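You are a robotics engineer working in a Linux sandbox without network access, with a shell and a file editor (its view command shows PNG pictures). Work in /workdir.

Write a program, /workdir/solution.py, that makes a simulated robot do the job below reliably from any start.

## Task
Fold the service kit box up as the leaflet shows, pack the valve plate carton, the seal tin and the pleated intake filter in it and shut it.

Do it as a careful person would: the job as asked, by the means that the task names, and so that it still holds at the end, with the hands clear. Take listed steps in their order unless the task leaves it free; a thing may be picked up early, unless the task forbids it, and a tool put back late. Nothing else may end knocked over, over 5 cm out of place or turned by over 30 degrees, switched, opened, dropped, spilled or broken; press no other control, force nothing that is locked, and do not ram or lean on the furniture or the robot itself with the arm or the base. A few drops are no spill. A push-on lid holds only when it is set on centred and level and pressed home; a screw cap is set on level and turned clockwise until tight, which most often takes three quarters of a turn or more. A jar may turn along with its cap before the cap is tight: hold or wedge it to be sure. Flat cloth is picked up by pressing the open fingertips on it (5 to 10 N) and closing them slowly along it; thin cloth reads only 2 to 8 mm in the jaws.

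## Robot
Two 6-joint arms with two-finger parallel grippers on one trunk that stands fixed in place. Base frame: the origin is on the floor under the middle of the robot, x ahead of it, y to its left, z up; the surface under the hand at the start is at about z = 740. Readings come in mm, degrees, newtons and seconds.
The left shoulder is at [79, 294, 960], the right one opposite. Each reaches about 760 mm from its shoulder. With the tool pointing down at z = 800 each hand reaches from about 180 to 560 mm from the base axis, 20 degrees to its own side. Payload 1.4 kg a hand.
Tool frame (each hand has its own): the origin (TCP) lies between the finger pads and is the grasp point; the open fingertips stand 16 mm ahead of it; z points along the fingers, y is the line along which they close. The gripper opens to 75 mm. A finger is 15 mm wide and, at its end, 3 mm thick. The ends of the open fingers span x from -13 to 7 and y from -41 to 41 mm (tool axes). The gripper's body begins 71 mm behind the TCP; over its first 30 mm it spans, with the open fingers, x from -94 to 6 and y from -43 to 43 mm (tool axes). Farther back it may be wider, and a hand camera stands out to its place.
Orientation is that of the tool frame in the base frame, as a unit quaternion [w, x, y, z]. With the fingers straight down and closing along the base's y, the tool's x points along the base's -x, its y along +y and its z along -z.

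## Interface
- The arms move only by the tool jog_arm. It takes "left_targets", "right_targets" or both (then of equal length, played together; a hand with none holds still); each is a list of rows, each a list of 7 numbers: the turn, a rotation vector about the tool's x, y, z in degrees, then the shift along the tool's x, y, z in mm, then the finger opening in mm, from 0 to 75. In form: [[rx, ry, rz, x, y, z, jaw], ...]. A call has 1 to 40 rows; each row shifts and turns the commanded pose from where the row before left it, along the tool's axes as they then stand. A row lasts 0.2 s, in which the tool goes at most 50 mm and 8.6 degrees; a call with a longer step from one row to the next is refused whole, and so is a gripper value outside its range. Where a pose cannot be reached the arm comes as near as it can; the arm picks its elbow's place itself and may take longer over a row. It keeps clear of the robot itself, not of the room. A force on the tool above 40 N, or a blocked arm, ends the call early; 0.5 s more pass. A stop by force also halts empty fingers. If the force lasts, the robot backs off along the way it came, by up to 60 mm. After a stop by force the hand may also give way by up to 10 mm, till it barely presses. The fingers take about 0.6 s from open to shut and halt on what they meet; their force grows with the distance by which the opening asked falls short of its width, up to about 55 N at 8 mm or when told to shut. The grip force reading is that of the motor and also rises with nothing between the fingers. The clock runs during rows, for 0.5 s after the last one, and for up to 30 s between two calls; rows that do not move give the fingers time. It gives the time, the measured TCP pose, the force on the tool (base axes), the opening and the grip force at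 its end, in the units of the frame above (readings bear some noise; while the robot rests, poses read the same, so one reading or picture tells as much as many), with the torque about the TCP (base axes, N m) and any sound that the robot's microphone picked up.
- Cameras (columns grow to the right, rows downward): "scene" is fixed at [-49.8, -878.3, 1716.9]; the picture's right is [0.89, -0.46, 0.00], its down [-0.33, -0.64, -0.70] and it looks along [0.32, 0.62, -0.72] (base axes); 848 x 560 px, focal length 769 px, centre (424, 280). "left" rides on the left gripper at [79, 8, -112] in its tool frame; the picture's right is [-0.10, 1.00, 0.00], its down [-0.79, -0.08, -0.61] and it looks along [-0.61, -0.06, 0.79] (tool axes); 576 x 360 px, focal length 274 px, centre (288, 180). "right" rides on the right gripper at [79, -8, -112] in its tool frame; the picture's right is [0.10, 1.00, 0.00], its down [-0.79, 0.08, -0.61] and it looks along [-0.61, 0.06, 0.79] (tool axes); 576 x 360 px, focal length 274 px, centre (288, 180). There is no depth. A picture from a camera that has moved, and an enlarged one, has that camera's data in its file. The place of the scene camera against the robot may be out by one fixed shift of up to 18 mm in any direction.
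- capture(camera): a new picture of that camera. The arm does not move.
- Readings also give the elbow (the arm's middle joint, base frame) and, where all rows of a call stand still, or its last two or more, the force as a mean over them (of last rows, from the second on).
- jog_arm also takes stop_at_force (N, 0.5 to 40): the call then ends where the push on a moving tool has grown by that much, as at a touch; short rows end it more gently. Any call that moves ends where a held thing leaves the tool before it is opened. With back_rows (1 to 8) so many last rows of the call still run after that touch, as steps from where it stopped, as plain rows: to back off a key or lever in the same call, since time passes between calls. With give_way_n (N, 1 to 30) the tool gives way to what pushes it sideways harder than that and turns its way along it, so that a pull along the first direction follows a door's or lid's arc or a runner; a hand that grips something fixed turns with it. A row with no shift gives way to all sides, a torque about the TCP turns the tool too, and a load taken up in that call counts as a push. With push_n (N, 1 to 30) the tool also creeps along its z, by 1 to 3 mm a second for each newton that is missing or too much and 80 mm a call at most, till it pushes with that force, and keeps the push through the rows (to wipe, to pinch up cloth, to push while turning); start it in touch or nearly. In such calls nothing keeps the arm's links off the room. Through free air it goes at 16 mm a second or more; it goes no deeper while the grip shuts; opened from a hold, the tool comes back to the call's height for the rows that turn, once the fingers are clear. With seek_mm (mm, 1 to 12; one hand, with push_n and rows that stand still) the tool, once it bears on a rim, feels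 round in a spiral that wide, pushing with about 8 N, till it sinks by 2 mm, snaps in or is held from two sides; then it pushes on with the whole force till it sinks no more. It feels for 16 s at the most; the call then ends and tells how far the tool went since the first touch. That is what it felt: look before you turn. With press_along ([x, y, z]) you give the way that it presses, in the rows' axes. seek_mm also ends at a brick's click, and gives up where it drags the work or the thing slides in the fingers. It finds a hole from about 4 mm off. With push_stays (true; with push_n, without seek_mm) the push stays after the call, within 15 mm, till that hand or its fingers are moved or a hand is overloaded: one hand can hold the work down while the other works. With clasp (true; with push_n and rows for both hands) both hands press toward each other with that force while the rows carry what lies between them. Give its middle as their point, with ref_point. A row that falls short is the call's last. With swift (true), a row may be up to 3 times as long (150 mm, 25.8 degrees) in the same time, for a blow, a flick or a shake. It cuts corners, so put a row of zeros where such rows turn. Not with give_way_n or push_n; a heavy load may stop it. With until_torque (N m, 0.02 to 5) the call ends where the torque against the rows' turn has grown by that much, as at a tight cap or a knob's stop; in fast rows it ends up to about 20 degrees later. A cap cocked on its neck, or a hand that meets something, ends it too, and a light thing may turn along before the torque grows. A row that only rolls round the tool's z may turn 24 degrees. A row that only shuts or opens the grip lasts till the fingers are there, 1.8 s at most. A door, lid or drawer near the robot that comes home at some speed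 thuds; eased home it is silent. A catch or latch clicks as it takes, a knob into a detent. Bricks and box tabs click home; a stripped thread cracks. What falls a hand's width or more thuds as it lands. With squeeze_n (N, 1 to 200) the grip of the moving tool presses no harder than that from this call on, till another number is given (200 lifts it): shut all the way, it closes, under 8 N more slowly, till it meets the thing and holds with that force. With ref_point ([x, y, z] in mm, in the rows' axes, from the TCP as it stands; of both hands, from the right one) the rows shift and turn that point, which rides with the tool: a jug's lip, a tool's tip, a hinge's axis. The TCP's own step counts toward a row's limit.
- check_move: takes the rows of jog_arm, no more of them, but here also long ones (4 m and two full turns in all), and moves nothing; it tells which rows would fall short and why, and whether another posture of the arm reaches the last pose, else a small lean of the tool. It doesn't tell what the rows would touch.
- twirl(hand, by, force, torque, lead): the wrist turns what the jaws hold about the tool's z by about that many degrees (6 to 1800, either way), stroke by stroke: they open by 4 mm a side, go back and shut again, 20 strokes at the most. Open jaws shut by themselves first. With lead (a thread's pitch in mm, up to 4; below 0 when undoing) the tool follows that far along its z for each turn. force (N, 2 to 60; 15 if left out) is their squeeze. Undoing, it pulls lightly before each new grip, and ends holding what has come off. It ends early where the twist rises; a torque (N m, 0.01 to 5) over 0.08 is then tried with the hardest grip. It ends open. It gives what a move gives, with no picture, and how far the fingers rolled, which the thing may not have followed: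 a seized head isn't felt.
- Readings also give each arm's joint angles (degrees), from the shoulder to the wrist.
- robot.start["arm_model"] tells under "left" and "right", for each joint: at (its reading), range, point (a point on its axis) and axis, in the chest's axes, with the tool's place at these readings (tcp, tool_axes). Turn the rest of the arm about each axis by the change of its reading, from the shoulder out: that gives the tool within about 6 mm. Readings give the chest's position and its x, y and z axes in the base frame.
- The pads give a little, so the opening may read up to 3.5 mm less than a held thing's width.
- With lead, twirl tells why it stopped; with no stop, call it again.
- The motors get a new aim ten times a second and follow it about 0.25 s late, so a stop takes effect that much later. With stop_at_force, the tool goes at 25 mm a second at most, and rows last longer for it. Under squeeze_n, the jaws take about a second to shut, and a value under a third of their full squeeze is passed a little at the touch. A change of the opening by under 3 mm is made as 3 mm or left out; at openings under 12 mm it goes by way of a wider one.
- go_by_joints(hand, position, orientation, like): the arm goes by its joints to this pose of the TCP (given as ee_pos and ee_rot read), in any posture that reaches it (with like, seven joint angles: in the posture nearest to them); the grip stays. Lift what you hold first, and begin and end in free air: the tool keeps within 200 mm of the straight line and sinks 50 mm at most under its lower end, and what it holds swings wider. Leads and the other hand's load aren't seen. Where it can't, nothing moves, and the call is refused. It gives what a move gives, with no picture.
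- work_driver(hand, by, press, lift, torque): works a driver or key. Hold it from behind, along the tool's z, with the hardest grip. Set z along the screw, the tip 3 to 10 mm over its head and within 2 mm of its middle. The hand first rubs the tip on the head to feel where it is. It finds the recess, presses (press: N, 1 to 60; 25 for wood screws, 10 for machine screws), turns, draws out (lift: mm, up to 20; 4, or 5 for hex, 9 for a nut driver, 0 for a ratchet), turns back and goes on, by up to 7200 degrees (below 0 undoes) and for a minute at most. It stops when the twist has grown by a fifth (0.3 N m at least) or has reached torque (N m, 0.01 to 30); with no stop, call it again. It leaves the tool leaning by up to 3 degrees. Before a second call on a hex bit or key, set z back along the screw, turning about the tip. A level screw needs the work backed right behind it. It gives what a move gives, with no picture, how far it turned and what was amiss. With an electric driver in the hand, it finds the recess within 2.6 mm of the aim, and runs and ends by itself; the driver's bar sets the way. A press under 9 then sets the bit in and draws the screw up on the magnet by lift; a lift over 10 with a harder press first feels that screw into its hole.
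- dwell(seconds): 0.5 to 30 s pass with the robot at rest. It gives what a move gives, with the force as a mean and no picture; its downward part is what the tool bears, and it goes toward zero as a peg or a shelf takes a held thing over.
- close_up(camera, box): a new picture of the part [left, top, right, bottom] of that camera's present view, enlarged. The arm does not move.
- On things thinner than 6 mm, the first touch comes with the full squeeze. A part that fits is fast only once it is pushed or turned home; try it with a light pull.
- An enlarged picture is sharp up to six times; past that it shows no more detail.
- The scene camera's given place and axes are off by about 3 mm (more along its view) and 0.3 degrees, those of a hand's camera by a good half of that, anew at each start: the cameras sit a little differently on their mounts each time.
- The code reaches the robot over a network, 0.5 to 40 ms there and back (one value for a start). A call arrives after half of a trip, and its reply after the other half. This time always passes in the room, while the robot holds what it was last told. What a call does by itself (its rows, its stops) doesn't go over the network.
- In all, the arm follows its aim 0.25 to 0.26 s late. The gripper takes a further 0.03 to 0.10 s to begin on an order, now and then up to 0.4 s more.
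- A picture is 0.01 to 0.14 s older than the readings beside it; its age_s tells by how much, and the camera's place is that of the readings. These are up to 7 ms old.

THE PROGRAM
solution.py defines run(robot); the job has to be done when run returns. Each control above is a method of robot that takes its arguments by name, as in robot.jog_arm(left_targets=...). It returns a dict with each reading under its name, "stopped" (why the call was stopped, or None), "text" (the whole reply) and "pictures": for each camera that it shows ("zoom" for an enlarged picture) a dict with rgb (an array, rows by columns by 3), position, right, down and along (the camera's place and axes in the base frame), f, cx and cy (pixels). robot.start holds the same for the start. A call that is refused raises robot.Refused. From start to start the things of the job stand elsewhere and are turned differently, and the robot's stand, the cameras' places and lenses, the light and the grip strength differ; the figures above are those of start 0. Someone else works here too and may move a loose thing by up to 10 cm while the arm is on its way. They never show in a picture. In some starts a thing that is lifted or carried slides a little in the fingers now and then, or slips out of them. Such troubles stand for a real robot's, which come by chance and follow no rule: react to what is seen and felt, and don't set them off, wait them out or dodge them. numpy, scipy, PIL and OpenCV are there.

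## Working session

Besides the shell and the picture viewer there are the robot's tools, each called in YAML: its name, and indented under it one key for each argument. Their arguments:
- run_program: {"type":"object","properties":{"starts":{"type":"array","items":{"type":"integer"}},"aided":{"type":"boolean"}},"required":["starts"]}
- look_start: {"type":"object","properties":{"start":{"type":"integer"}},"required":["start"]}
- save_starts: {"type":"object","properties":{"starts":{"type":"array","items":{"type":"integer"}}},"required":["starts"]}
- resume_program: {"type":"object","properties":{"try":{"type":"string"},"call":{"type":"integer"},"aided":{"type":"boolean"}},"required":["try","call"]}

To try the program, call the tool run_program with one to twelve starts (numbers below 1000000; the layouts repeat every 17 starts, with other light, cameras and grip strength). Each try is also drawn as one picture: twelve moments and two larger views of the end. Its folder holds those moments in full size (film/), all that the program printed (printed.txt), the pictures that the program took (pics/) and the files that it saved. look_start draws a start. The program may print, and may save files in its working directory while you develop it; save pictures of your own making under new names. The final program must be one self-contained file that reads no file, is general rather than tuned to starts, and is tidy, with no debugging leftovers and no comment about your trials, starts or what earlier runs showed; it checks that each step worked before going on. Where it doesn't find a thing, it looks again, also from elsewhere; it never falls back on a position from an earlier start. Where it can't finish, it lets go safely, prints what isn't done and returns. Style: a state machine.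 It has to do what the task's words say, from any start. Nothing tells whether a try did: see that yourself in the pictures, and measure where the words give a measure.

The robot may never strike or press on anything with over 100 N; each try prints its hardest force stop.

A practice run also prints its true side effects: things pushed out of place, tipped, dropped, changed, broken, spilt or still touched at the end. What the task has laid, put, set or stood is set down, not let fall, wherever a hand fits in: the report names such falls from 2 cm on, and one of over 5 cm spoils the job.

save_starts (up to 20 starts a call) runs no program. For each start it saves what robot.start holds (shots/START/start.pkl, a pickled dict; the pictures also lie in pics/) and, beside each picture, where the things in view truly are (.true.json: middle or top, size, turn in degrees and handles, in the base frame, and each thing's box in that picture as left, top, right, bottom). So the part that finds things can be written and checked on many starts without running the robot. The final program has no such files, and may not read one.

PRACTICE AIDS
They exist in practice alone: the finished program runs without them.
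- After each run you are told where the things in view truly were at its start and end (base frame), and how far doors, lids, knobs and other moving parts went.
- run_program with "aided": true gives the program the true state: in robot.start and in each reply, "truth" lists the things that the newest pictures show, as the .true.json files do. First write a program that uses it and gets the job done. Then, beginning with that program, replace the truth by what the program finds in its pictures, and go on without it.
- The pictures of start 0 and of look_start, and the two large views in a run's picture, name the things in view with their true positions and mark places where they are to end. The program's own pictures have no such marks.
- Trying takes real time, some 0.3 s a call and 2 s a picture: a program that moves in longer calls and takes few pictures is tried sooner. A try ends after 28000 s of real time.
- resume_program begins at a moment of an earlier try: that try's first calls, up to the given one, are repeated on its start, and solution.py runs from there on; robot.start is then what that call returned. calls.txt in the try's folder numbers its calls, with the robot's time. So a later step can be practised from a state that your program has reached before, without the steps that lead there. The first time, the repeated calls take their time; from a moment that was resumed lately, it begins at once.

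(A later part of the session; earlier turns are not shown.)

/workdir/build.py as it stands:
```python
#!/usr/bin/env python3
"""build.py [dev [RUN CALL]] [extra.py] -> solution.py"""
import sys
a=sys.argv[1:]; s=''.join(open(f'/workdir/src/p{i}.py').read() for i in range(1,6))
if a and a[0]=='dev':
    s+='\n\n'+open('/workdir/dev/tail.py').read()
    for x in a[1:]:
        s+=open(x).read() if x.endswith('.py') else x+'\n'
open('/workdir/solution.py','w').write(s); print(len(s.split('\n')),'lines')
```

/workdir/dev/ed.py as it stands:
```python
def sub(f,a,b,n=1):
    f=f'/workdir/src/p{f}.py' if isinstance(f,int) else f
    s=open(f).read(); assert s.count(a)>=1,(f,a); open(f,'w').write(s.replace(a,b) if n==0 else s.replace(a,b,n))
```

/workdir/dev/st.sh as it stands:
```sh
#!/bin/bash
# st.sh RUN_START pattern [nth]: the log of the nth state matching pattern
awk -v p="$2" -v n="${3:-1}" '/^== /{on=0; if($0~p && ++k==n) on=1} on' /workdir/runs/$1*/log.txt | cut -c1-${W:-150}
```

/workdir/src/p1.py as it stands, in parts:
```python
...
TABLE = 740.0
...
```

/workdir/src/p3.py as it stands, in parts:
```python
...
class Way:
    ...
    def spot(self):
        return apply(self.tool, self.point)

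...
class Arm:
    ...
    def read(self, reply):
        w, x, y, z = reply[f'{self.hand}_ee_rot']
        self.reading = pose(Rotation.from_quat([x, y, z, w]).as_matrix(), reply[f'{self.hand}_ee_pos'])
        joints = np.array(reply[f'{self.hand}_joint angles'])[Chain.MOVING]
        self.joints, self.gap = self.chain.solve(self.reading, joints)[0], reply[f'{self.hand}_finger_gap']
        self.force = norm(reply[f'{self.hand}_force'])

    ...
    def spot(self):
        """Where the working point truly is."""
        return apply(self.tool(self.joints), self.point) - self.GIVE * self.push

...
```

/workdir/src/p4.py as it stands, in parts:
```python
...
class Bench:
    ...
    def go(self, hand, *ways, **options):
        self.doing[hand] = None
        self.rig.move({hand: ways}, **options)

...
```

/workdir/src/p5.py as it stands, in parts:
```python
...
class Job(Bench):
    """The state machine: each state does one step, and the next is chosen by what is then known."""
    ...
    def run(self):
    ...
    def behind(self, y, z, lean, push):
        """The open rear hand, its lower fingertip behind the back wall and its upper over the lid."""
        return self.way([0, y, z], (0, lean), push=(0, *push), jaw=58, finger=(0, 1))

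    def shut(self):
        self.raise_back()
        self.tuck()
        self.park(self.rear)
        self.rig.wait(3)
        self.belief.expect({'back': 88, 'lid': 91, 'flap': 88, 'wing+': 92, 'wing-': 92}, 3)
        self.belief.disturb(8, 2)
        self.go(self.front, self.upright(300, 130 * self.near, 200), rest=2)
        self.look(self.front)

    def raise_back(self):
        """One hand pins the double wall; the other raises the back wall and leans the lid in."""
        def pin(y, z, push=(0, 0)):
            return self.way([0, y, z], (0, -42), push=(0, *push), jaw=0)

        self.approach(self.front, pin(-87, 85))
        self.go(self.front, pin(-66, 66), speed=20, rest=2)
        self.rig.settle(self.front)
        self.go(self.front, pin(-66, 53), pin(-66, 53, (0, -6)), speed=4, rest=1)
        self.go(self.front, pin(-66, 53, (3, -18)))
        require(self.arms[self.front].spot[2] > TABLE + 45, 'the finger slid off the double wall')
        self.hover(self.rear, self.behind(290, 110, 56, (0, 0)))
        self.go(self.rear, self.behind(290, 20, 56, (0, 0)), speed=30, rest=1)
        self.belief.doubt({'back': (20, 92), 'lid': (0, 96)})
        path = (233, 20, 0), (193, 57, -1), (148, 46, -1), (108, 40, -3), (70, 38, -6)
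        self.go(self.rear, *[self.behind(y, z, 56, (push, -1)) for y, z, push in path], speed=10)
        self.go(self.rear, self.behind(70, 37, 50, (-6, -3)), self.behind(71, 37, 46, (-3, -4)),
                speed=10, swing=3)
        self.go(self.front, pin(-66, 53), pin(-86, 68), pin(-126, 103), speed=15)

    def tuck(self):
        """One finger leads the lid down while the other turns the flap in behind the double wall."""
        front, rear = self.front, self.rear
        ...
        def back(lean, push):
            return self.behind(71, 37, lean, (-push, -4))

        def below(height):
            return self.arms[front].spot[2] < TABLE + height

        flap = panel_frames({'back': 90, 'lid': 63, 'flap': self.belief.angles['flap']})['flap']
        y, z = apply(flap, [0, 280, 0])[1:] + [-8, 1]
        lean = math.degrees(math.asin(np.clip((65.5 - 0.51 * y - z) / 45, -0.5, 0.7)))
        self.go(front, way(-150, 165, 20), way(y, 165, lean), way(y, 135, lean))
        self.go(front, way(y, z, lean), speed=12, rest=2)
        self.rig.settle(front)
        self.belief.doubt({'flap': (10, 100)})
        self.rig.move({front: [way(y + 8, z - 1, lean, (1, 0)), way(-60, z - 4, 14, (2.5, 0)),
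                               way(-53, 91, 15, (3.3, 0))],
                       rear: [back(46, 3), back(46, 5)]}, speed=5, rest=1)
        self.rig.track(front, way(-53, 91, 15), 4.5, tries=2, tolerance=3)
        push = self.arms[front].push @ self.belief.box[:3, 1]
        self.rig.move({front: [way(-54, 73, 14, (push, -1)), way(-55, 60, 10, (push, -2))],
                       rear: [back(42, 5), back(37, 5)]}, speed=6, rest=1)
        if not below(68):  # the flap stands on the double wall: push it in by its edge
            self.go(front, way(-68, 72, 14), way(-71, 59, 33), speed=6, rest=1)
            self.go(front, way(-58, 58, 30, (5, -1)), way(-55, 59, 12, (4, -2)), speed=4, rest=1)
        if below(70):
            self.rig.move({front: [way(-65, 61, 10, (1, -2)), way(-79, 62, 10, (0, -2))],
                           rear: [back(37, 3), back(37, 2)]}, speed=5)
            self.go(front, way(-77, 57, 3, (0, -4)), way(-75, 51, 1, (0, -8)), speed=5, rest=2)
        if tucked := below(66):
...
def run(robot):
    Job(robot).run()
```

```bash
cd /workdir; cat src/p3.py
```

```text
# ---------------------------------------------------------------- motion

def opposite(hand):
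    return HANDS[1 - HANDS.index(hand)]


def hand_for(place):
    return 'left' if place[1] > 0 else 'right'


class Way:
    """A way point: the tool's pose, the point of it that works, its push and the jaws' opening."""

    WRIST, CAMERA = np.array([-44, 0, -170]), np.array([79, 0, -112])
    RIM = along_outline([(6, 46), (-94, 46), (-94, -46), (6, -46), (6, 46)], 10)[0]
    BODY = np.vstack([RIM + [0, 0, -71], RIM + [0, 0, -105], CAMERA + 25 * np.r_[np.eye(3), -np.eye(3)]])

    def __init__(self, tool, point=TIP, push=(0, 0, 0), jaw=None):
        self.tool, self.jaw = tool, jaw
        self.point, self.push = np.array(point, float), np.array(push, float)

    @property
    def spot(self):
        return apply(self.tool, self.point)

    def moved(self, motion):
        return Way(motion @ self.tool, self.point, self.push, self.jaw)

    def raised(self, height):
        return self.moved(translation(0, 0, height))

    def room(self, points):
        """How far the hand's body and camera are from these points."""
        return cdist(apply(self.tool, self.BODY), points).min()

    def room_from(self, other):
        """How far the hand is from one at another way point; the robot keeps the wrists apart."""
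        wrists = norm(apply(self.tool, self.WRIST) - apply(other.tool, self.WRIST))
        return min(self.room(apply(other.tool, self.BODY)), wrists - 160)


class Arm:
    """One soft arm: what it reads, what it was told and what it takes to get it somewhere."""

    STIFFNESS = np.array([80, 80, 80, 10, 10, 10])  # N m per radian
    GIVE = 0.6  # mm per N that the readings run ahead of a loaded fingertip
    # the hand as balls (x, y, z, radius) that have to keep off the robot's stand
    BULK = np.array([(*Way.WRIST, 60), (*Way.CAMERA, 28), (-44, 75, -86, 15), (-44, -75, -86, 15),
                     *itertools.product([0], (41, -41), (16, -15, -45), [9])])

    def __init__(self, start, hand):
        self.hand, self.chain = hand, Chain(start, hand)
        self.read(start)
        self.told(self.reading, 75)
        self.halt()
        self.lost = False  # after a stop, the robot's command is known only roughly
        self.last_seen, self.errors, self.point = self.joints, np.zeros(6), TIP
        self.mount = self.lens = inverse(self.reading) @ Picture(hand, start['pictures'][hand]).read
        self.sense = np.zeros(6)  # which way each joint moved last
        self.friction = np.array([[0.25, 1.3, 0.3, 0.4, 0.55, 0.6], [0.25, 1.2, 1.1, 0.4, 0.55, 0.6]])

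    def read(self, reply):
        w, x, y, z = reply[f'{self.hand}_ee_rot']
        self.reading = pose(Rotation.from_quat([x, y, z, w]).as_matrix(), reply[f'{self.hand}_ee_pos'])
        joints = np.array(reply[f'{self.hand}_joint angles'])[Chain.MOVING]
        self.joints, self.gap = self.chain.solve(self.reading, joints)[0], reply[f'{self.hand}_finger_gap']
        self.force = norm(reply[f'{self.hand}_force'])

    def told(self, tool, jaw):
        self.command, self.jaw = tool, jaw
        self.sent = self.chain.solve(tool, self.joints)[0]

    def halt(self):
        self.wanted, self.push = self.joints, np.zeros(3)

    def tool(self, joints):
        return self.chain.forward(joints + self.errors)

    def way(self, push=(0, 0, 0), jaw=None):
        """The way point that the arm is aiming at, with another push or opening."""
        return Way(self.tool(self.wanted), self.point, push, jaw)

    @property
    def spot(self):
        """Where the working point truly is."""
        return apply(self.tool(self.joints), self.point) - self.GIVE * self.push

    def solve(self, tool, near=None):
        if near is None:
            x, y, _ = tool[:3, 3] - self.chain.points[0]
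            near = np.array([slope(y, x), 35, 75, 60, 90, 0])
        return self.chain.solve(tool, near, self.errors)

    def reach(self, tool, near=None):
        joints, miss = self.solve(tool, near)
        require(miss < 8, f'the {self.hand} hand cannot reach {tool[:3, 3].round()}')
        return joints

    def nearest(self, way, near):
        """The way point, or the nearest one within reach."""
        return Way(self.tool(self.solve(way.tool, near)[0]), way.point, way.push, way.jaw)

    def forearm(self, way):
        """Points along the forearm and on to the wrist, with the hand at a way point."""
        elbow, end, wrist = self.chain.links(self.solve(way.tool)[0] + self.errors)[2][2:5]
        return np.vstack([np.linspace(elbow, end, 12), wrist])

    def ease(self, *ways):
        """The least room, roughly in degrees, to a joint's limit, full stretch or the stand."""
        room = [25]
        for way in ways:
            joints, miss = self.solve(way.tool)
            room += [*(joints - self.chain.low - miss), *(self.chain.high - joints - miss),
                     joints[2] - 25 - miss]
            for tool in (way.tool, self.chain.forward(joints + self.load(joints, way.point, way.push))):
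                balls = apply(tool, self.BULK[:, :3])
                room += list((np.linalg.norm(balls - np.clip(balls, *STAND), axis=1) - self.BULK[:, 3]) / 2)
        return min(room)

    def jacobian(self, joints, point):
        tool, jacobian, _ = self.chain.links(joints + self.errors)
        return jacobian[:3] + np.cross(jacobian[3:].T, tool[:3, :3] @ point).T

    def load(self, joints, point, push):
        """How far the command has to lead the joints to exert a push; too long a lead stops a call."""
        lead = push @ self.jacobian(joints, point) / 1000 / self.STIFFNESS
        return np.degrees(lead) * min(1, 135 / (norm(self.jacobian(joints, np.zeros(3)) @ lead) + 1))

    def order(self, joints, point, push):
        """The command that brings the joints there against their friction, and exerts the push."""
        self.sense = np.clip(self.sense + 5 * (joints - self.wanted), -1, 1)
        self.wanted, self.point, self.push = joints, point, push
        drag = (self.friction[0] * (self.sense + 1) + self.friction[1] * (self.sense - 1)) / 2
        aims = joints + self.load(joints, point, push) + drag
        return self.chain.forward(np.clip(aims, self.chain.low + 0.5, self.chain.high - 0.5))

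    def learn_friction(self, before):
        """After a free move: how far each joint that moved has stayed behind its command."""
        lag, went = self.sent - self.joints, self.joints - before
        for i, most in enumerate([1.2, 2.2, 2.2, 1.2, 1.2, 1.2]):
            if abs(went[i]) > 0.3 and self.sense[i] == np.sign(went[i]) and abs(lag[i]) < most:
                side = int(went[i] < 0)
                self.friction[side, i] += 0.4 * (lag[i] * self.sense[i] - self.friction[side, i])


class Rig:
    """Moves both arms through way points."""

    FORCE = 34  # pushes are kept to this reading, well short of the one that stops a call

    def __init__(self, robot):
        self.robot = robot
        self.arms = {hand: Arm(robot.start, hand) for hand in HANDS}
        self.clicks = 0  # how many have been heard

    def call(self, name, **arguments):
        try:
            reply = getattr(self.robot, name)(**arguments)
        except self.robot.Refused as refusal:
            raise Trouble(str(refusal))
        self.clicks += ''.join(re.findall('heard:.*', reply['text'])).count('click')
        if 'left_ee_pos' in reply:
            for arm in self.arms.values():
                arm.read(reply)
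        return reply

    def picture(self, hand):
        return Picture(hand, self.call('capture', camera=hand)['pictures'][hand])

    def wait(self, seconds):
        self.call('dwell', seconds=seconds)

    def move(self, plan, speed=25, swing=6, rest=0, **options):
        """Go through each hand's way points, by at most speed mm and swing degrees a row."""
        arms = {hand: self.arms[hand] for hand in plan}
        last = {hand: arm.way(arm.push, arm.jaw) for hand, arm in arms.items()}
        joints, path = {hand: arm.wanted for hand, arm in arms.items()}, []
        for i in range(max(map(len, plan.values()))):
            ways = {hand: copy.copy(ways[min(i, len(ways) - 1)]) for hand, ways in plan.items()}
            count = 1
            for hand, way in ways.items():
                way.jaw = last[hand].jaw if way.jaw is None else way.jaw
                most = max(12, norm(arms[hand].push) + self.FORCE - arms[hand].force)
                way.push = way.push * min(1, most / (norm(way.push) + 1e-6))
                count = max(count, norm((way.tool - last[hand].tool)[:3, 3]) / speed,
                            norm(turn_between(last[hand].tool, way.tool)) / swing,
                            norm(way.push - last[hand].push) / 5)
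            for t in np.linspace(0, 1, math.ceil(count - 1e-6) + 1)[1:]:
                path.append({})
                for hand, way in ways.items():
                    was = last[hand]
                    joints[hand] = (arms[hand].reach(way.tool, joints[hand]) if t == 1 else
                                    arms[hand].solve(blend(was.tool, way.tool, t), joints[hand])[0])
                    jaw = was.jaw + t * (way.jaw - was.jaw) if was.jaw and way.jaw else way.jaw
                    path[-1][hand] = joints[hand], way.point, was.push + t * (way.push - was.push), jaw
            last = ways
        goals = [{hand: (arms[hand].order(*aim), jaw) for hand, (*aim, jaw) in step.items()}
                 for step in path]
        self.play(goals + goals[-1:] * rest, rest > 1, **options)

    def grip(self, hand, jaw, squeeze=200):
        self.play([{hand: (self.arms[hand].command, jaw)}], squeeze_n=squeeze)
        return self.arms[hand].gap

    def settle(self, hand):
        """Nudge the joints that friction holds short of their aims."""
        arm = self.arms[hand]
        for _ in range(3):
            if norm(arm.spot - arm.way().spot) < 1.5:
                return
            error = arm.wanted - arm.joints
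            sense, off = np.sign(error), abs(error) > [0.08, 0.08, 0.08, 0.15, 0.15, 0.4]
            friction = np.where(error > 0, *arm.friction)
            stuck = (arm.sent - arm.joints) * sense > friction - 0.2
            aims = np.where(stuck, arm.sent + np.clip(error, -1, 1), arm.wanted + sense * friction)
            arm.sense = np.where(off, sense, arm.sense)
            self.play([{hand: (arm.chain.forward(np.where(off, aims, arm.sent)), arm.jaw)}] * 2, True)

    def track(self, hand, way, most=12, tries=1, tolerance=2):
        """Go to a way point under an unknown load: what the tool falls short by adds to its push."""
        arm = self.arms[hand]
        for i in range(tries):
            miss, jacobian = arm.way().spot - arm.spot, arm.jacobian(arm.wanted, arm.point)
            if i and norm(miss) < tolerance:
                return
            push = arm.push + 0.7 * np.linalg.solve(jacobian / arm.STIFFNESS @ jacobian.T / 1000, miss)
            push *= min(1, most / (norm(push) + 1e-6))
            self.move({hand: [Way(way.tool, way.point, push, way.jaw)]}, speed=6, swing=5)

    def rows(self, goals):
        """The goals, with more in between where a step would be too long for one row."""
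        rows, last = [], {hand: (self.arms[hand].command, None) for hand in goals[0]}
        for goal in goals:
            count = max(max(norm((tool - last[hand][0])[:3, 3]) / 49,
                            norm(turn_between(last[hand][0], tool)) / 8.5, 1)
                        for hand, (tool, _) in goal.items())
            rows += [{hand: (blend(last[hand][0], tool, t), jaw) for hand, (tool, jaw) in goal.items()}
                     for t in np.linspace(0, 1, math.ceil(count) + 1)[1:]]
            last = goal
        return rows

    def jog(self, rows, **options):
        """One call of jog_arm. Returns how many rows were done, and why the next one was not."""
        for hand in rows[0]:
            tools = [self.arms[hand].command] + [row[hand][0] for row in rows]
            options[f'{hand}_targets'] = [
                np.r_[turn_between(a, b), (inverse(a) @ b)[:3, 3], np.clip(row[hand][1], 0, 75)].tolist()
                for a, b, row in zip(tools, tools[1:], rows)]
        reply = self.call('jog_arm', **options)
        short = re.search(r'\w+ hand out of reach.*', reply['text'])
        stop = reply['stopped'] or short and short[0]
        at = re.search(r'row (\d+)', stop or '')
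        row = min(int(at[1]), len(rows)) if at else len(rows)
        for hand, arm in self.arms.items():
            tool, jaw = rows[row - 1].get(hand, (arm.command, arm.jaw))
            if reply['stopped']:
                tool, arm.lost = arm.reading, True
            elif short := re.search(f'{hand} hand out of reach.*?short by ([0-9.]+)', reply['text']):
                last = rows[row - 2][hand][0] if row > 1 else arm.command
                part = float(short[1]) / (norm((tool - last)[:3, 3]) + 0.1)
                tool, arm.lost = blend(tool, last, min(part, 1)), True
            arm.told(tool, jaw)
        return row - bool(stop), stop

    def anchor(self, hand):
        """In free air: give the command outright if it is not known."""
        arm = self.arms[hand]
        if arm.lost:
            like = np.zeros(7)
            like[Chain.MOVING] = arm.sent
            turned = np.roll(Rotation.from_matrix(arm.command[:3, :3]).as_quat(), 1)
            with contextlib.suppress(Trouble):
                self.call('go_by_joints', hand=hand, position=arm.command[:3, 3].tolist(),
                          orientation=turned.tolist(), like=like.tolist())
                arm.lost = False

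    def play(self, goals, learn=False, **options):
        """Command the goals, each {hand: (pose, opening)}, and go on after harmless stops."""
        before, stops = {hand: self.arms[hand].joints for hand in goals[0]}, 0
        while goals:
            rows = self.rows(goals)
            pushing = {hand: (arm.command, arm.jaw) for hand, arm in self.arms.items() if arm.push.any()}
            done, stop = self.jog(rows[:40], **options)
            goals, stops = rows[done:], stops + bool(stop)
            if stop and (stops > 3 or not self.remedy(stop, list(before))):
                for hand in before:
                    self.arms[hand].halt()
                raise Trouble(stop)
            if stop and pushing and 'other arm' not in stop:
                goals = self.resumed([{**pushing, **row} for row in rows], done, pushing)
        for hand, joints in before.items():
            if learn and not self.arms[hand].push.any():
                self.arms[hand].learn_friction(joints)

    def resumed(self, rows, done, pushing):
        """The rows still to do, led by some that slowly build up the pushes which a stop took off."""
        last = rows[done - 1] if done else {**rows[0], **pushing}
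        return [{hand: (blend(self.arms[hand].reading, tool, t), jaw) for hand, (tool, jaw) in last.items()}
                for t in np.linspace(0, 1, 9)[1:]] + rows[done:]

    def remedy(self, stop, hands):
        """Whether the rows can go on: the touch was meant or harmless, or room has been made."""
        if 'held thing left' in stop:
            return self.arms[re.search('left|right', stop)[0]].jaw > 5
        if 'force' in stop or 'blocked' in stop:
            return all(norm(self.arms[hand].push) > 8 for hand in hands)
        if "robot's body" in stop:  # back away, or no later move could begin
            arm = self.arms[re.search('left|right', stop)[0]]
            self.jog([{arm.hand: (translation(25, 0, 0) @ arm.command, arm.jaw)}])
        if 'other arm' not in stop or len(hands) > 1:
            return False
        arm, other = self.arms[hands[0]], self.arms[opposite(hands[0])]
        away = apply(other.reading, Way.WRIST) - apply(arm.reading, Way.WRIST)
        way = other.way(other.push)
        way = way.moved(about(way.spot, 6 * unit(np.cross([0, 0, 1], away))))
        if other.ease(way) < 0:
            return False
        self.move({other.hand: [way]}, swing=3)
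        return True
```

```bash
cd /workdir; cat > /tmp/e.py <<'EOF'
exec(open('dev/ed.py').read())
sub(5,"""        self.raise_back()
        self.tuck()
""","""        self.tuck(self.raise_back())
""")
sub(5,'''        """One hand pins the double wall; the other raises the back wall and leans the lid in."""
''','''        """One hand pins the double wall; the other raises the back wall. Returns that hand's lean."""
''')
sub(5,"""        self.go(self.rear, self.behind(70, 37, 50, (-6, -3)), self.behind(71, 37, 46, (-3, -4)),
                speed=10, swing=3)
        self.go(self.front, pin(-66, 53), pin(-86, 68), pin(-126, 103), speed=15)

    def tuck(self):
""","""        self.go(self.rear, self.behind(70, 37, 50, (-6, -3)), self.behind(71, 37, 48, (-3, -4)),
                speed=10, swing=3, rest=1)
        sag = TABLE + 39 - self.arms[self.rear].spot[2]  # a hand that sags bends the lid farther
        self.go(self.front, pin(-66, 53), pin(-86, 68), pin(-126, 103), speed=15)
        return 46 + np.clip(sag, -2, 8)

    def tuck(self, rear_lean):
""")
sub(5,"""        lean = math.degrees(math.asin(np.clip((65.5 - 0.51 * y - z) / 45, -0.5, 0.7)))
""","""        lean = math.degrees(math.asin(np.clip((65.5 - 0.51 * y - z) / 45, -0.5, 0.7)))
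        self.go(rear, back(rear_lean, 3), speed=10, swing=3)
""")
sub(5,"rear: [back(46, 3), back(46, 5)]}","rear: [back(rear_lean, 3), back(rear_lean, 5)]}")
sub(5,"rear: [back(42, 5), back(37, 5)]}","rear: [back(rear_lean - 4, 5), back(37, 5)]}")
EOF
python /tmp/e.py; python build.py dev "RESUME='112_start127'" "STOP=lambda j,name: len(Dev.troubles)>1 or Dev.states>3"
```

```text
2017 lines
```

resume_program:
  try: "112_start127"
  call: 542
  aided: true

```text
start 127: the program ran to its end; ended at 973 s after 30 calls; force stops 0; side effects: none; picture: runs/114_start127/film.png
truly, at the start (base frame, mm): service kit box middle [467.0, -16.0, 741.0], turned 166.0 degrees; valve plate carton middle [529.0, -448.0, 749.0], turned 149.0 degrees; service kit box inside top [466.0, -18.0, 743.0], turned 166.0 degrees; seal tin middle [359.0, 323.0, 750.0], turned -147.0 degrees; pleated intake filter middle [512.0, 214.0, 751.0], turned -92.0 degrees; service kit box right front ear middle [383.0, 105.0, 741.0], turned to -0.0 degrees (shut 90.0, open 0.0); service kit box right back ear middle [337.0, -82.0, 741.0], turned to 0.0 degrees (shut 90.0, open 0.0); service kit box inner wall middle [502.0, 130.0, 741.0], turned to 0.0 degrees (shut 90.0, open 0.0); service kit box wall top middle [496.0, 104.0, 741.0], turned to -0.0 degrees (shut 90.0, open 0.0); service kit box front wall middle [489.0, 77.0, 741.0], turned to -0.0 degrees (shut 90.0, open 0.0); service kit box right lid wing middle [325.0, -176.0, 741.0], turned to 0.0 degrees (shut 90.0, open 0.0); service kit box right side middle [359.0, 10.0, 741.0], turned to 0.0 degrees (shut 90.0, open 0.0); service kit box back wall middle [444.0, -109.0, 741.0], turned to -0.0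 degrees (shut 90.0, open 0.0); service kit box lid middle [422.0, -197.0, 741.0], turned to 0.0 degrees (shut 90.0, open 0.0); service kit box left front ear middle [597.0, 52.0, 741.0], turned to -0.0 degrees (shut 90.0, open 0.0); service kit box lid flap middle [402.0, -280.0, 741.0], turned to 0.0 degrees (shut 90.0, open 0.0)
truly, at the end (base frame, mm): service kit box middle [414.0, -25.0, 741.0], turned 177.0 degrees; service kit box right back ear middle [351.0, -91.0, 766.0], turned to 89.4 degrees (shut 90.0, open 0.0); service kit box back wall middle [411.0, -98.0, 766.0], turned to 87.3 degrees (shut 90.0, open 0.0); service kit box wall top middle [417.0, 44.0, 790.0], turned to 83.8 degrees (shut 90.0, open 0.0); service kit box front wall middle [417.0, 47.0, 766.0], turned to 89.4 degrees (shut 90.0, open 0.0); service kit box right lid wing middle [335.0, -25.0, 773.0], turned to 100.2 degrees (shut 90.0, open 0.0); service kit box lid middle [414.0, -32.0, 790.0], turned to 91.9 degrees (shut 90.0, open 0.0); service kit box inner wall middle [417.0, 40.0, 767.0], turned to 95.3 degrees (shut 90.0, open 0.0); service kit box right side middle [327.0, -21.0, 766.0], turned to 89.1 degrees (shut 90.0, open 0.0); service kit box lid flap middle [417.0, 35.0, 772.0], turned to 87.6 degrees (shut 90.0, open 0.0); service kit box left side middle [501.0, -29.0, 766.0], turned to 89.1 degrees (shut 90.0, open 0.0)
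truly, parts that move: service kit box right front ear turns from 90 (shut) to 0 (open) degrees: -0 at the start, -0 to -0 on the way, -0 at the end; service kit box right back ear turns from 90 (shut) to 0 (open) degrees: 0 at the start, 0 to 90.7 on the way, 89.4 at the end; service kit box inner wall turns from 90 (shut) to 0 (open) degrees: 0 at the start, 0 to 96.7 on the way, 95.3 at the end; service kit box wall top turns from 90 (shut) to 0 (open) degrees: -0 at the start, -0 to 83.8 on the way, 83.8 at the end; service kit box front wall turns from 90 (shut) to 0 (open) degrees: -0 at the start, -0 to 90.5 on the way, 89.4 at the end; service kit box right lid wing turns from 90 (shut) to 0 (open) degrees: 0 at the start, 0 to 100.9 on the way, 100.2 at the end; service kit box right side turns from 90 (shut) to 0 (open) degrees: 0 at the start, 0 to 89.1 on the way, 89.1 at the end; service kit box back wall turns from 90 (shut) to 0 (open) degrees: -0 at the start, -0 to 90.5 on the way, 87.3 at the end
end: calls 572 clock 972.5 states 2
```

```bash
cd /workdir; W=190 dev/st.sh 114_start127 shut | tail -22; cat > /tmp/catch.py <<'EOF'
def EXTRA(job):
    real=job.raise_back
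    job.raise_back=lambda: (real(),43)[1]
    job.run()
EOF
python build.py dev "RESUME='112_start127'" "STOP=lambda j,name: len(Dev.troubles)>2 or Dev.states>4" /tmp/catch.py
```

```text
 546 raise_back:1853 l[-1,-67,51] e[-1,-1,-2] f[0,0,-6] g0 |
 547 raise_back:1854 l[-1,-66,48] e[-1,0,-5] f[0,3,-18]F20 g0 |
 548 raise_back:1856 r[0,290,111] e[0,0,1] g58 |
  look 549 r 183/2 box-10,1,1
 550 raise_back:1857 r[1,290,21] e[1,0,1] g58 |
 551 raise_back:1860 r[1,69,38] e[1,-1,-0] f[0,-6,-1] g58 | back=90 lid=44
 552 raise_back:1861 r[1,71,34] e[1,0,-3] f[0,-3,-4] g58 | lid=57 be+=91 be-=91
 553 raise_back:1864 l[-2,-127,102] e[-2,-1,-1] g0 |
 554 tuck:1883 r[2,71,33] e[2,0,-4] f[0,-3,-4] g58 |
 555 tuck:1884 l[11,-80,136] e[3,1,1] g45 |
 556 tuck:1885 l[9,-79,107] e[1,2,5] g45 | lid=60
 560 tuck:1888 l[9,-54,93] e[1,-1,2] f[0,3,0] g45 r[1,70,33] e[1,-1,-4] f[0,-5,-4] g58 | flap=95
 561 tuck:1891 l[9,-52,92] e[1,1,1] f[0,4,-1] g45 | flap=100
 562 tuck:1893 l[9,-55,63] e[1,0,3] f[0,4,-2] g45 r[1,71,30] e[1,0,-7] f[0,-5,-4] g58 | back=86 lid=81
 563 tuck:1899 l[5,-68,59] e[-3,11,-3] f[0,0,-2] g45 r[2,71,29] e[2,0,-8] f[0,-2,-4] g58 | flap=94
 564 tuck:1901 l[7,-71,51] e[-1,4,-0] f[0,0,-8] g44 | lid=92 flap=88
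 565 tuck:1903 r[-4,132,63] e[-4,1,-4] g58 |
 566 tuck:1904 l[7,-88,139] e[-1,2,-0] g45 |
 567 park:1058 r[96,359,173] e[-4,-1,3] g75 |
 568 shut:1839 wait |
 569 shut:1842 l[112,-149,206] e[3,1,6] g75 |
  look 570 l 286/0 box-9,5,1 back=87(87) lid=91(92) flap=88(88) wing+=92(100)
2021 lines
```

resume_program:
  try: "112_start127"
  call: 542
  aided: true

```text
start 127: the program ran to its end; ended at 1149 s after 130 calls; force stops 0; side effects: none; picture: runs/115_start127/film.png
truly, at the start (base frame, mm): service kit box middle [467.0, -16.0, 741.0], turned 166.0 degrees; valve plate carton middle [529.0, -448.0, 749.0], turned 149.0 degrees; service kit box inside top [466.0, -18.0, 743.0], turned 166.0 degrees; seal tin middle [359.0, 323.0, 750.0], turned -147.0 degrees; pleated intake filter middle [512.0, 214.0, 751.0], turned -92.0 degrees; service kit box right front ear middle [383.0, 105.0, 741.0], turned to -0.0 degrees (shut 90.0, open 0.0); service kit box right back ear middle [337.0, -82.0, 741.0], turned to 0.0 degrees (shut 90.0, open 0.0); service kit box inner wall middle [502.0, 130.0, 741.0], turned to 0.0 degrees (shut 90.0, open 0.0); service kit box wall top middle [496.0, 104.0, 741.0], turned to -0.0 degrees (shut 90.0, open 0.0); service kit box front wall middle [489.0, 77.0, 741.0], turned to -0.0 degrees (shut 90.0, open 0.0); service kit box right lid wing middle [325.0, -176.0, 741.0], turned to 0.0 degrees (shut 90.0, open 0.0); service kit box right side middle [359.0, 10.0, 741.0], turned to 0.0 degrees (shut 90.0, open 0.0); service kit box back wall middle [444.0, -109.0, 741.0], turned to -0.0 degrees (shut 90.0, open 0.0); service kit box lid middle [422.0, -197.0, 741.0], turned to 0.0 degrees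 (shut 90.0, open 0.0); service kit box left front ear middle [597.0, 52.0, 741.0], turned to -0.0 degrees (shut 90.0, open 0.0); service kit box lid flap middle [402.0, -280.0, 741.0], turned to 0.0 degrees (shut 90.0, open 0.0)
truly, at the end (base frame, mm): service kit box middle [413.0, -8.0, 741.0], turned 178.0 degrees; valve plate carton middle [379.0, -15.0, 752.0], turned -91.0 degrees; service kit box inside top [413.0, -9.0, 743.0], turned 178.0 degrees; seal tin middle [449.0, -41.0, 753.0], turned 123.0 degrees; pleated intake filter middle [450.0, 21.0, 754.0], turned 164.0 degrees; service kit box lid middle [410.0, -93.0, 843.0], turned to 53.8 degrees (shut 90.0, open 0.0); service kit box right lid wing middle [332.0, -72.0, 842.0], turned to 99.6 degrees (shut 90.0, open 0.0); service kit box lid flap middle [411.0, -63.0, 921.0], turned to 30.3 degrees (shut 90.0, open 0.0); service kit box back wall middle [410.0, -95.0, 760.0], turned to 50.6 degrees (shut 90.0, open 0.0); service kit box right back ear middle [351.0, -75.0, 766.0], turned to 88.3 degrees (shut 90.0, open 0.0); service kit box wall top middle [415.0, 61.0, 790.0], turned to 85.1 degrees (shut 90.0, open 0.0); service kit box front wall middle [415.0, 64.0, 766.0], turned to 89.4 degrees (shut 90.0, open 0.0); service kit box left lid wing middle [491.0, -78.0, 842.0], turned to 95.1 degrees (shut 90.0, open 0.0); service kit box inner wall middle [415.0, 57.0, 766.0], turned to 94.0 degrees (shut 90.0, open 0.0); service kit box left back ear middle [470.0, -79.0, 766.0], turned to 88.4 degrees (shut 90.0, open 0.0); service kit box right side middle [326.0, -5.0, 766.0], turned to 89.0 degrees (shut 90.0, open 0.0)
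truly, parts that move: service kit box right front ear turns from 90 (shut) to 0 (open) degrees: -0 at the start, -0 to -0 on the way, -0 at the end; service kit box right back ear turns from 90 (shut) to 0 (open) degrees: 0 at the start, 0 to 90.7 on the way, 88.3 at the end; service kit box inner wall turns from 90 (shut) to 0 (open) degrees: 0 at the start, 0 to 96.7 on the way, 94 at the end; service kit box wall top turns from 90 (shut) to 0 (open) degrees: -0 at the start, -0 to 85.1 on the way, 85.1 at the end; service kit box front wall turns from 90 (shut) to 0 (open) degrees: -0 at the start, -0 to 90.6 on the way, 89.4 at the end; service kit box right lid wing turns from 90 (shut) to 0 (open) degrees: 0 at the start, 0 to 100.9 on the way, 99.6 at the end; service kit box right side turns from 90 (shut) to 0 (open) degrees: 0 at the start, 0 to 89 on the way, 89 at the end; service kit box back wall turns from 90 (shut) to 0 (open) degrees: -0 at the start, -0 to 90.5 on the way, 50.6 at the end
dev: Can't get local object 'EXTRA.<locals>.<lambda>'
end: calls 672 clock 1148.7 states 5
```

```bash
cd /workdir; cut -c1-190 runs/115_start127/log.txt | grep -vE "park|withdraw|survey" | sed -n 8,100p
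```

```text
 549 raise_back:1856 r[-1,290,110] e[-1,0,0] g58 |
  look 550 r 203/3 box-10,2,1 top=90(83)
 551 raise_back:1857 r[0,291,21] e[0,1,1] g58 |
 552 raise_back:1860 r[0,69,39] e[0,-1,1] f[0,-6,-1] g58 | back=90 lid=43
 553 raise_back:1861 r[0,71,33] e[0,0,-4] f[0,-3,-4] g58 | lid=58
 554 raise_back:1864 l[-2,-127,102] e[-2,-1,-1] g0 |
 555 tuck:1883 r[0,70,31] e[0,-1,-6] f[0,-3,-4] g58 | lid=67
 556 tuck:1884 l[11,-80,135] e[3,1,0] g45 |
 557 tuck:1885 l[8,-78,103] e[0,3,0] g45 |
 561 tuck:1888 l[10,-56,93] e[2,-3,2] f[0,3,0] g45 r[0,71,31] e[0,0,-6] f[0,-5,-4] g58 | back=87 lid=72 flap=57
 562 tuck:1891 l[10,-56,93] e[2,-3,2] f[0,4,-1] g45 |
 563 tuck:1891 l[10,-55,92] e[2,-2,1] f[0,4,-2] g45 |
 564 tuck:1893 l[10,-61,64] e[2,-6,4] f[0,4,-2] g45 r[0,71,31] e[0,0,-6] f[0,-5,-4] g58 | lid=85 flap=53
 565 tuck:1899 l[9,-78,57] e[1,1,-5] f[0,0,-2] g45 r[1,71,30] e[1,0,-7] f[0,-2,-4] g58 | back=90 flap=44
 566 tuck:1901 l[5,-74,53] e[-3,1,2] f[0,0,-8] g44 | back=88 lid=90 flap=14
 567 tuck:1903 r[-4,129,64] e[-4,-2,-3] g58 |
 568 tuck:1904 l[5,-87,140] e[-3,3,-0] g45 | back=80 lid=60 flap=33
 570 shut:1839 wait |
 571 shut:1842 l[111,-150,203] e[2,-1,3] g75 | back=50 lid=51 flap=38
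  look 572 l 283/3 box-8,6,1 back=53(50) lid=46(51) flap=88(38) wing+=92(100)
== 572 t=969 shut
 573 raise_back:1850 l[2,-88,82] e[2,-1,-3] g0 |
  look 574 l FAILED 25/99 box-8,6,1 flap=88(38) wing+=92(100)
 575 raise_back:1850 l[0,-87,172] e[0,0,-3] g0 |
  look 576 l 149/0 box-8,3,1 flap=44(38) wing+=92(100)
 577 raise_back:1850 l[0,-91,83] e[0,-1,-2] g0 |
 578 raise_back:1851 l[2,-67,66] e[2,-1,-0] g0 |
 580 raise_back:1853 l[-1,-68,51] e[-1,-2,-2] f[0,0,-6] g0 |
 581 raise_back:1854 l[0,-67,48] e[0,-1,-5] f[0,3,-18]F21 g0 |
 582 raise_back:1856 r[0,289,109] e[0,-1,-1] g58 |
  look 583 r 97/14 box-9,4,1 wing+=92(100)
 584 raise_back:1857 r[0,290,20] e[0,0,0] g58 |
 585 raise_back:1860 r[2,71,36] e[2,1,-2] f[0,-6,-1] g58 | back=90 lid=56
 586 raise_back:1861 r[2,73,30] e[2,2,-7] f[0,-3,-4] g58 | lid=64
 587 raise_back:1864 l[-1,-126,99] e[-1,0,-4] g0 | top=84
 588 tuck:1883 r[2,72,28] e[2,1,-9] f[0,-3,-4] g58 | lid=73
 589 tuck:1884 l[10,-80,138] e[2,1,3] g45 |
 590 tuck:1885 l[7,-79,106] e[-1,3,2] g45 |
 594 tuck:1888 l[7,-37,93] e[-1,16,2] f[0,3,0] g45 r[3,70,29] e[3,-1,-8] f[0,-5,-4] g58 | filter=451,7,754,0
 595 tuck:1891 l[7,-38,92] e[-1,15,1] f[0,2,0] g45 | box=414,-22,741,178
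 596 tuck:1891 l[8,-43,90] e[0,10,-1] f[0,0,1] g45 | carton=379,-27,752,0
 597 tuck:1893 l[9,-57,61] e[1,-2,1] f[0,0,-2] g45 r[3,65,31] e[3,-6,-6] f[0,-5,-4] g58 | lid=86 flap=33 box=414,-18,741,178 carton=379,-24,752,0 tin=449,-49,753,0 filter=451,11,754,0
 598 tuck:1899 l[7,-68,62] e[-1,11,-0] f[0,0,-2] g45 r[3,69,28] e[3,-2,-9] f[0,-2,-4] g58 | flap=28
 599 tuck:1901 l[6,-79,54] e[-2,-4,3] f[0,0,-8] g45 | back=87 lid=90 flap=13
 600 tuck:1903 r[-3,132,64] e[-3,1,-3] g58 |
 601 tuck:1904 l[5,-89,137] e[-3,1,-3] g45 | back=81 lid=60 flap=31
 603 shut:1839 wait |
 604 shut:1842 l[113,-147,201] e[2,0,1] g75 | back=50 lid=53 flap=35
  look 605 l 285/5 box-8,6,1 back=55(50) lid=47(53) flap=88(35) wing+=92(100)
== 605 t=1028 shut
 606 raise_back:1850 l[-1,-89,84] e[-1,-2,-1] g0 |
  look 607 l FAILED 25/114 box-8,6,1 flap=88(35) wing+=92(100)
 608 raise_back:1850 l[-2,-89,173] e[-2,-2,-2] g0 |
  look 609 l 158/1 box-8,3,1 flap=39(35) wing+=92(100)
 610 raise_back:1850 l[1,-93,84] e[0,-3,-1] g0 |
 611 raise_back:1851 l[3,-67,65] e[3,-1,-1] g0 |
 615 raise_back:1853 l[0,-67,51] e[0,-1,-2] f[0,0,-6] g0 |
 616 raise_back:1854 l[1,-66,49] e[1,0,-5] f[0,3,-18]F20 g0 | inner=95
 617 raise_back:1856 r[1,291,109] e[1,1,-1] g58 |
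  look 618 r 100/11 box-9,3,1 wing+=92(100)
 619 raise_back:1857 r[0,291,21] e[0,1,1] g58 |
 620 raise_back:1860 r[2,71,40] e[2,1,2] f[0,-6,-1] g58 | back=90 lid=57
 621 raise_back:1861 r[2,72,30] e[2,1,-7] f[0,-3,-4] g58 | lid=64
 622 raise_back:1864 l[0,-127,100] e[0,-1,-3] g0 |
 623 tuck:1883 r[2,72,29] e[2,1,-8] f[0,-3,-4] g58 | lid=72
 624 tuck:1884 l[9,-82,137] e[1,0,2] g45 |
 625 tuck:1885 l[6,-81,107] e[-2,1,1] g45 |
 629 tuck:1888 l[3,-35,95] e[-5,18,4] f[0,3,0] g45 r[2,69,30] e[2,-2,-7] f[0,-5,-4] g58 | box=414,-15,741,178 filter=451,14,754,0
 630 tuck:1891 l[6,-38,93] e[-2,15,2] f[0,2,-0] g45 | carton=379,-21,752,0
 631 tuck:1891 l[9,-44,92] e[1,9,1] f[0,0,-0] g45 |
 632 tuck:1893 l[10,-57,61] e[2,-2,1] f[0,0,-2] g45 r[3,66,31] e[3,-5,-6] f[0,-5,-4] g58 | lid=86 flap=31 box=414,-12,741,178 tin=449,-45,753,0
 633 tuck:1899 l[6,-73,60] e[-2,6,-2] f[0,0,-2] g45 r[2,70,29] e[2,-1,-8] f[0,-2,-4] g58 |
 634 tuck:1901 l[5,-78,54] e[-3,-3,3] f[0,0,-8] g45 | back=87 lid=90 flap=14
 635 tuck:1903 r[-3,133,64] e[-3,2,-3] g58 |
 636 tuck:1904 l[5,-89,136] e[-3,1,-4] g45 | back=81 lid=61 flap=31
 638 shut:1839 wait |
 639 shut:1842 l[110,-139,202] e[-2,1,2] g75 | back=50 lid=54 flap=34
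  look 640 l 278/7 box-7,5,0 back=53(50) lid=49(54) flap=88(34) wing+=92(100)
== 640 t=1088 shut
 641 raise_back:1850 l[-2,-88,82] e[-2,-1,-3] g0 |
  look 642 l FAILED 5/107 box-7,5,0 flap=88(34) wing+=92(100)
 643 raise_back:1850 l[0,-88,171] e[0,-1,-4] g0 |
  look 644 l 156/2 box-7,3,0 flap=37(34) wing+=92(100)
 645 raise_back:1850 l[-1,-91,85] e[-1,-1,-0] g0 |
 646 raise_back:1851 l[-1,-65,67] e[-1,1,1] g0 |
 647 raise_back:1853 l[0,-67,51] e[0,-1,-2] f[0,0,-6] g0 |
 648 raise_back:1854 l[1,-67,48] e[1,-1,-5] f[0,3,-18]F20 g0 |
 649 raise_back:1856 r[0,291,109] e[0,1,-1] g58 |
  look 650 r 97/3 box-8,3,-0 wing+=92(100)
 651 raise_back:1857 r[1,290,19] e[1,0,-1] g58 |
 652 raise_back:1860 r[3,71,38] e[3,1,0] f[0,-6,-1] g58 | back=90 lid=57 be+=91 be-=91
 653 raise_back:1861 r[2,72,30] e[2,1,-7] f[0,-3,-4] g58 | lid=64
 654 raise_back:1864 l[-1,-126,98] e[-1,0,-5] g0 | lid=66
```

```bash
cd /workdir; cat > /tmp/e.py <<'EOF'
exec(open('dev/ed.py').read())
sub(5,"return 46 + np.clip(sag, -2, 8)","return 48 + np.clip(sag, -2, 8)")
EOF
python /tmp/e.py; cat > /tmp/catch.py <<'EOF'
def EXTRA(job):
    real=Job.raise_back; n=[0]
    def rb(s):
        lean=real(s); n[0]+=1
        return 45 if n[0]==1 else lean
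    Job.raise_back=rb
    job.run()
EOF
python build.py dev "RESUME='112_start127'" "STOP=lambda j,name: len(Dev.troubles)>2 or Dev.states>3" /tmp/catch.py
```

```text
2024 lines
```

resume_program:
  try: "112_start127"
  call: 542
  aided: true

```text
start 127: the program ran to its end; ended at 1055 s after 81 calls; force stops 0; side effects: none; picture: runs/116_start127/film.png
truly, at the start (base frame, mm): service kit box middle [467.0, -16.0, 741.0], turned 166.0 degrees; valve plate carton middle [529.0, -448.0, 749.0], turned 149.0 degrees; service kit box inside top [466.0, -18.0, 743.0], turned 166.0 degrees; seal tin middle [359.0, 323.0, 750.0], turned -147.0 degrees; pleated intake filter middle [512.0, 214.0, 751.0], turned -92.0 degrees; service kit box right front ear middle [383.0, 105.0, 741.0], turned to -0.0 degrees (shut 90.0, open 0.0); service kit box right back ear middle [337.0, -82.0, 741.0], turned to 0.0 degrees (shut 90.0, open 0.0); service kit box inner wall middle [502.0, 130.0, 741.0], turned to 0.0 degrees (shut 90.0, open 0.0); service kit box wall top middle [496.0, 104.0, 741.0], turned to -0.0 degrees (shut 90.0, open 0.0); service kit box front wall middle [489.0, 77.0, 741.0], turned to -0.0 degrees (shut 90.0, open 0.0); service kit box right lid wing middle [325.0, -176.0, 741.0], turned to 0.0 degrees (shut 90.0, open 0.0); service kit box right side middle [359.0, 10.0, 741.0], turned to 0.0 degrees (shut 90.0, open 0.0); service kit box back wall middle [444.0, -109.0, 741.0], turned to -0.0 degrees (shut 90.0, open 0.0); service kit box lid middle [422.0, -197.0, 741.0], turned to 0.0 degrees (shut 90.0, open 0.0); service kit box left front ear middle [597.0, 52.0, 741.0], turned to -0.0 degrees (shut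 90.0, open 0.0); service kit box lid flap middle [402.0, -280.0, 741.0], turned to 0.0 degrees (shut 90.0, open 0.0)
truly, at the end (base frame, mm): service kit box middle [414.0, -25.0, 741.0], turned 177.0 degrees; service kit box inside top [414.0, -27.0, 743.0], turned 177.0 degrees; service kit box right back ear middle [351.0, -91.0, 766.0], turned to 89.4 degrees (shut 90.0, open 0.0); service kit box back wall middle [411.0, -98.0, 766.0], turned to 87.4 degrees (shut 90.0, open 0.0); service kit box wall top middle [417.0, 43.0, 790.0], turned to 89.9 degrees (shut 90.0, open 0.0); service kit box right lid wing middle [335.0, -26.0, 771.0], turned to 99.7 degrees (shut 90.0, open 0.0); service kit box front wall middle [417.0, 46.0, 766.0], turned to 89.4 degrees (shut 90.0, open 0.0); service kit box lid middle [414.0, -32.0, 789.0], turned to 92.7 degrees (shut 90.0, open 0.0); service kit box right side middle [327.0, -21.0, 766.0], turned to 89.2 degrees (shut 90.0, open 0.0); service kit box inner wall middle [417.0, 39.0, 766.0], turned to 89.2 degrees (shut 90.0, open 0.0); service kit box lid flap middle [417.0, 35.0, 770.0], turned to 86.8 degrees (shut 90.0, open 0.0); service kit box left side middle [501.0, -29.0, 766.0], turned to 89.2 degrees (shut 90.0, open 0.0)
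truly, parts that move: service kit box right front ear turns from 90 (shut) to 0 (open) degrees: -0 at the start, -0 to -0 on the way, -0 at the end; service kit box right back ear turns from 90 (shut) to 0 (open) degrees: 0 at the start, 0 to 90.7 on the way, 89.4 at the end; service kit box inner wall turns from 90 (shut) to 0 (open) degrees: 0 at the start, 0 to 96.7 on the way, 89.2 at the end; service kit box wall top turns from 90 (shut) to 0 (open) degrees: -0 at the start, -0 to 89.9 on the way, 89.9 at the end; service kit box front wall turns from 90 (shut) to 0 (open) degrees: -0 at the start, -0 to 90.6 on the way, 89.4 at the end; service kit box right lid wing turns from 90 (shut) to 0 (open) degrees: 0 at the start, 0 to 100.9 on the way, 99.7 at the end; service kit box right side turns from 90 (shut) to 0 (open) degrees: 0 at the start, 0 to 89.3 on the way, 89.2 at the end; service kit box back wall turns from 90 (shut) to 0 (open) degrees: -0 at the start, -0 to 90.5 on the way, 87.4 at the end
shut failed: the box is not to be seen
end: calls 623 clock 1054.8 states 4
```

```bash
cd /workdir; cut -c1-190 runs/116_start127/log.txt | grep -vE "park|withdraw|survey" | sed -n 11,70p
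```

```text
 554 raise_back:1860 r[2,69,37] e[2,-1,-1] f[0,-6,-1] g58 | back=90 lid=44
 555 raise_back:1861 r[1,71,34] e[1,0,-3] f[0,-3,-4] g58 | lid=57 be+=91 be-=91
 556 raise_back:1864 l[-2,-125,101] e[-2,1,-2] g0 |
 557 tuck:1883 r[1,70,32] e[1,-1,-5] f[0,-3,-4] g58 | lid=63
 558 tuck:1884 l[11,-79,135] e[3,2,0] g45 |
 559 tuck:1885 l[9,-78,103] e[1,3,0] g45 |
 563 tuck:1888 l[8,-58,95] e[0,-5,4] f[0,3,0] g45 r[1,70,32] e[1,-1,-5] f[0,-5,-4] g58 | lid=65 flap=73
 564 tuck:1891 l[8,-56,92] e[0,-3,1] f[0,4,-1] g45 | flap=82
 565 tuck:1891 l[8,-56,92] e[0,-3,1] f[0,4,-2] g45 |
 566 tuck:1893 l[8,-56,74] e[0,-1,14] f[0,4,-2] g45 r[1,72,32] e[1,1,-5] f[0,-5,-4] g58 | back=86 lid=77 flap=85
 567 tuck:1896 l[9,-77,57] e[1,-6,-2] g45 | back=90 lid=79 flap=61
 568 tuck:1897 l[10,-63,64] e[2,-8,5] f[0,4,-2] g45 | back=86 lid=82 flap=65
 569 tuck:1899 l[8,-76,58] e[0,3,-4] f[0,0,-2] g45 r[2,71,31] e[2,0,-6] f[0,-2,-4] g58 | back=90 flap=50
 570 tuck:1901 l[6,-74,53] e[-2,1,2] f[0,0,-8] g45 | back=88 lid=90 flap=14
 571 tuck:1903 r[-4,130,61] e[-4,-1,-6] g58 |
 572 tuck:1904 l[5,-86,138] e[-3,4,-2] g45 | back=80 lid=60 flap=34 be+=89
 574 shut:1839 wait |
 575 shut:1842 l[108,-151,203] e[-1,-1,3] g75 | back=50 lid=51 flap=38
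  look 576 l 282/2 box-7,5,1 back=53(50) lid=45(51) flap=88(38) wing+=92(101)
== 576 t=975 shut
 577 raise_back:1850 l[1,-87,83] e[1,0,-2] g0 | be-=88
  look 578 l FAILED 31/104 box-7,5,1 lid=45(51) flap=88(38) wing+=92(101)
 579 raise_back:1850 l[2,-87,173] e[2,0,-2] g0 |
  look 580 l FAILED 48/86 box-7,5,1 lid=45(51) flap=88(38) wing+=92(101)
TROUBLE 580 the box is not to be seen
  look 588 l 290/2 box-6,4,1 top=90(84) lid=43(51) flap=90(38) wing+=92(101)
  look 588 r 256/26 box-7,2,1 top=90(84) flap=89(38) wing+=92(101)
  look 588 l 170/1 box-7,3,1 top=90(84) flap=88(38) wing+=92(101)
  look 588 r 158/11 box-6,0,1 top=90(84) flap=44(38) wing+=92(101)
== 588 t=989 shut
 590 raise_back:1850 l[1,-89,84] e[1,-2,-1] g0 |
  look 591 l FAILED 59/63 box-6,0,1 top=90(84) flap=44(38) wing+=92(101)
 592 raise_back:1850 l[0,-88,172] e[0,-1,-2] g0 |
  look 593 l 152/0 box-9,0,1 top=90(84) wing+=92(101)
 594 raise_back:1850 l[-5,-88,87] e[-3,-1,2] g0 |
 595 raise_back:1851 l[-1,-64,68] e[-1,2,2] g0 |
 597 raise_back:1853 l[-1,-67,52] e[-1,-1,-1] f[0,0,-6] g0 |
 598 raise_back:1854 l[1,-66,49] e[1,0,-4] f[0,3,-18]F19 g0 | top=86 inner=94
 599 raise_back:1856 r[0,291,110] e[0,1,-0] g58 | top=89 inner=90
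  look 600 r 96/13 box-10,0,1 wing+=92(101)
 601 raise_back:1857 r[0,290,20] e[0,0,-0] g58 |
 602 raise_back:1860 r[4,68,37] e[4,-2,-1] f[0,-6,-1] g58 | back=90 lid=56 be-=90
 603 raise_back:1861 r[3,70,30] e[3,-1,-7] f[0,-3,-4] g58 | lid=62
 604 raise_back:1864 l[0,-127,100] e[0,-1,-3] g0 | lid=66
 605 tuck:1883 r[2,73,28] e[2,2,-9] f[0,-3,-4] g58 | back=85
 606 tuck:1884 l[11,-79,141] e[3,3,6] g45 |
 607 tuck:1885 l[10,-79,109] e[2,3,3] g46 |
 610 tuck:1888 l[11,-53,96] e[3,0,5] f[0,3,0] g46 r[2,72,27] e[2,1,-10] f[0,-5,-4] g58 | flap=84
 611 tuck:1891 l[11,-52,93] e[3,1,2] f[0,4,-1] g46 | flap=89
 612 tuck:1891 l[10,-51,91] e[2,2,-0] f[-1,4,-2] g46 | lid=68 flap=91
 613 tuck:1893 l[11,-57,60] e[3,-2,-0] f[0,4,-2] g46 r[2,69,27] e[2,-2,-10] f[0,-5,-4] g58 | lid=84
 614 tuck:1899 l[7,-70,59] e[-1,9,-3] f[0,0,-2] g46 r[2,71,28] e[2,0,-9] f[0,-2,-4] g58 | back=87
 615 tuck:1901 l[9,-72,50] e[1,3,-1] f[0,0,-8] g45 | lid=93 flap=87
 616 tuck:1903 r[-2,131,64] e[-2,0,-3] g58 |
 617 tuck:1904 l[7,-87,135] e[-1,3,-5] g45 |
 619 shut:1839 wait |
 620 shut:1842 l[111,-150,202] e[1,1,2] g75 |
  look 621 l 282/0 box-8,5,1 back=87(87) lid=91(93) flap=88(87) wing+=92(100)
== 621 t=1050 None
END 623 1054.8 {'front': 89, 'top': 90, 'inner': 89, 'back': 87, 'lid': 93, 'flap': 87, 'side+': 89, 'side-': 89, 'be+': 89, 'be-': 89, 'wing+': 100, 'wing-': 95}
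```

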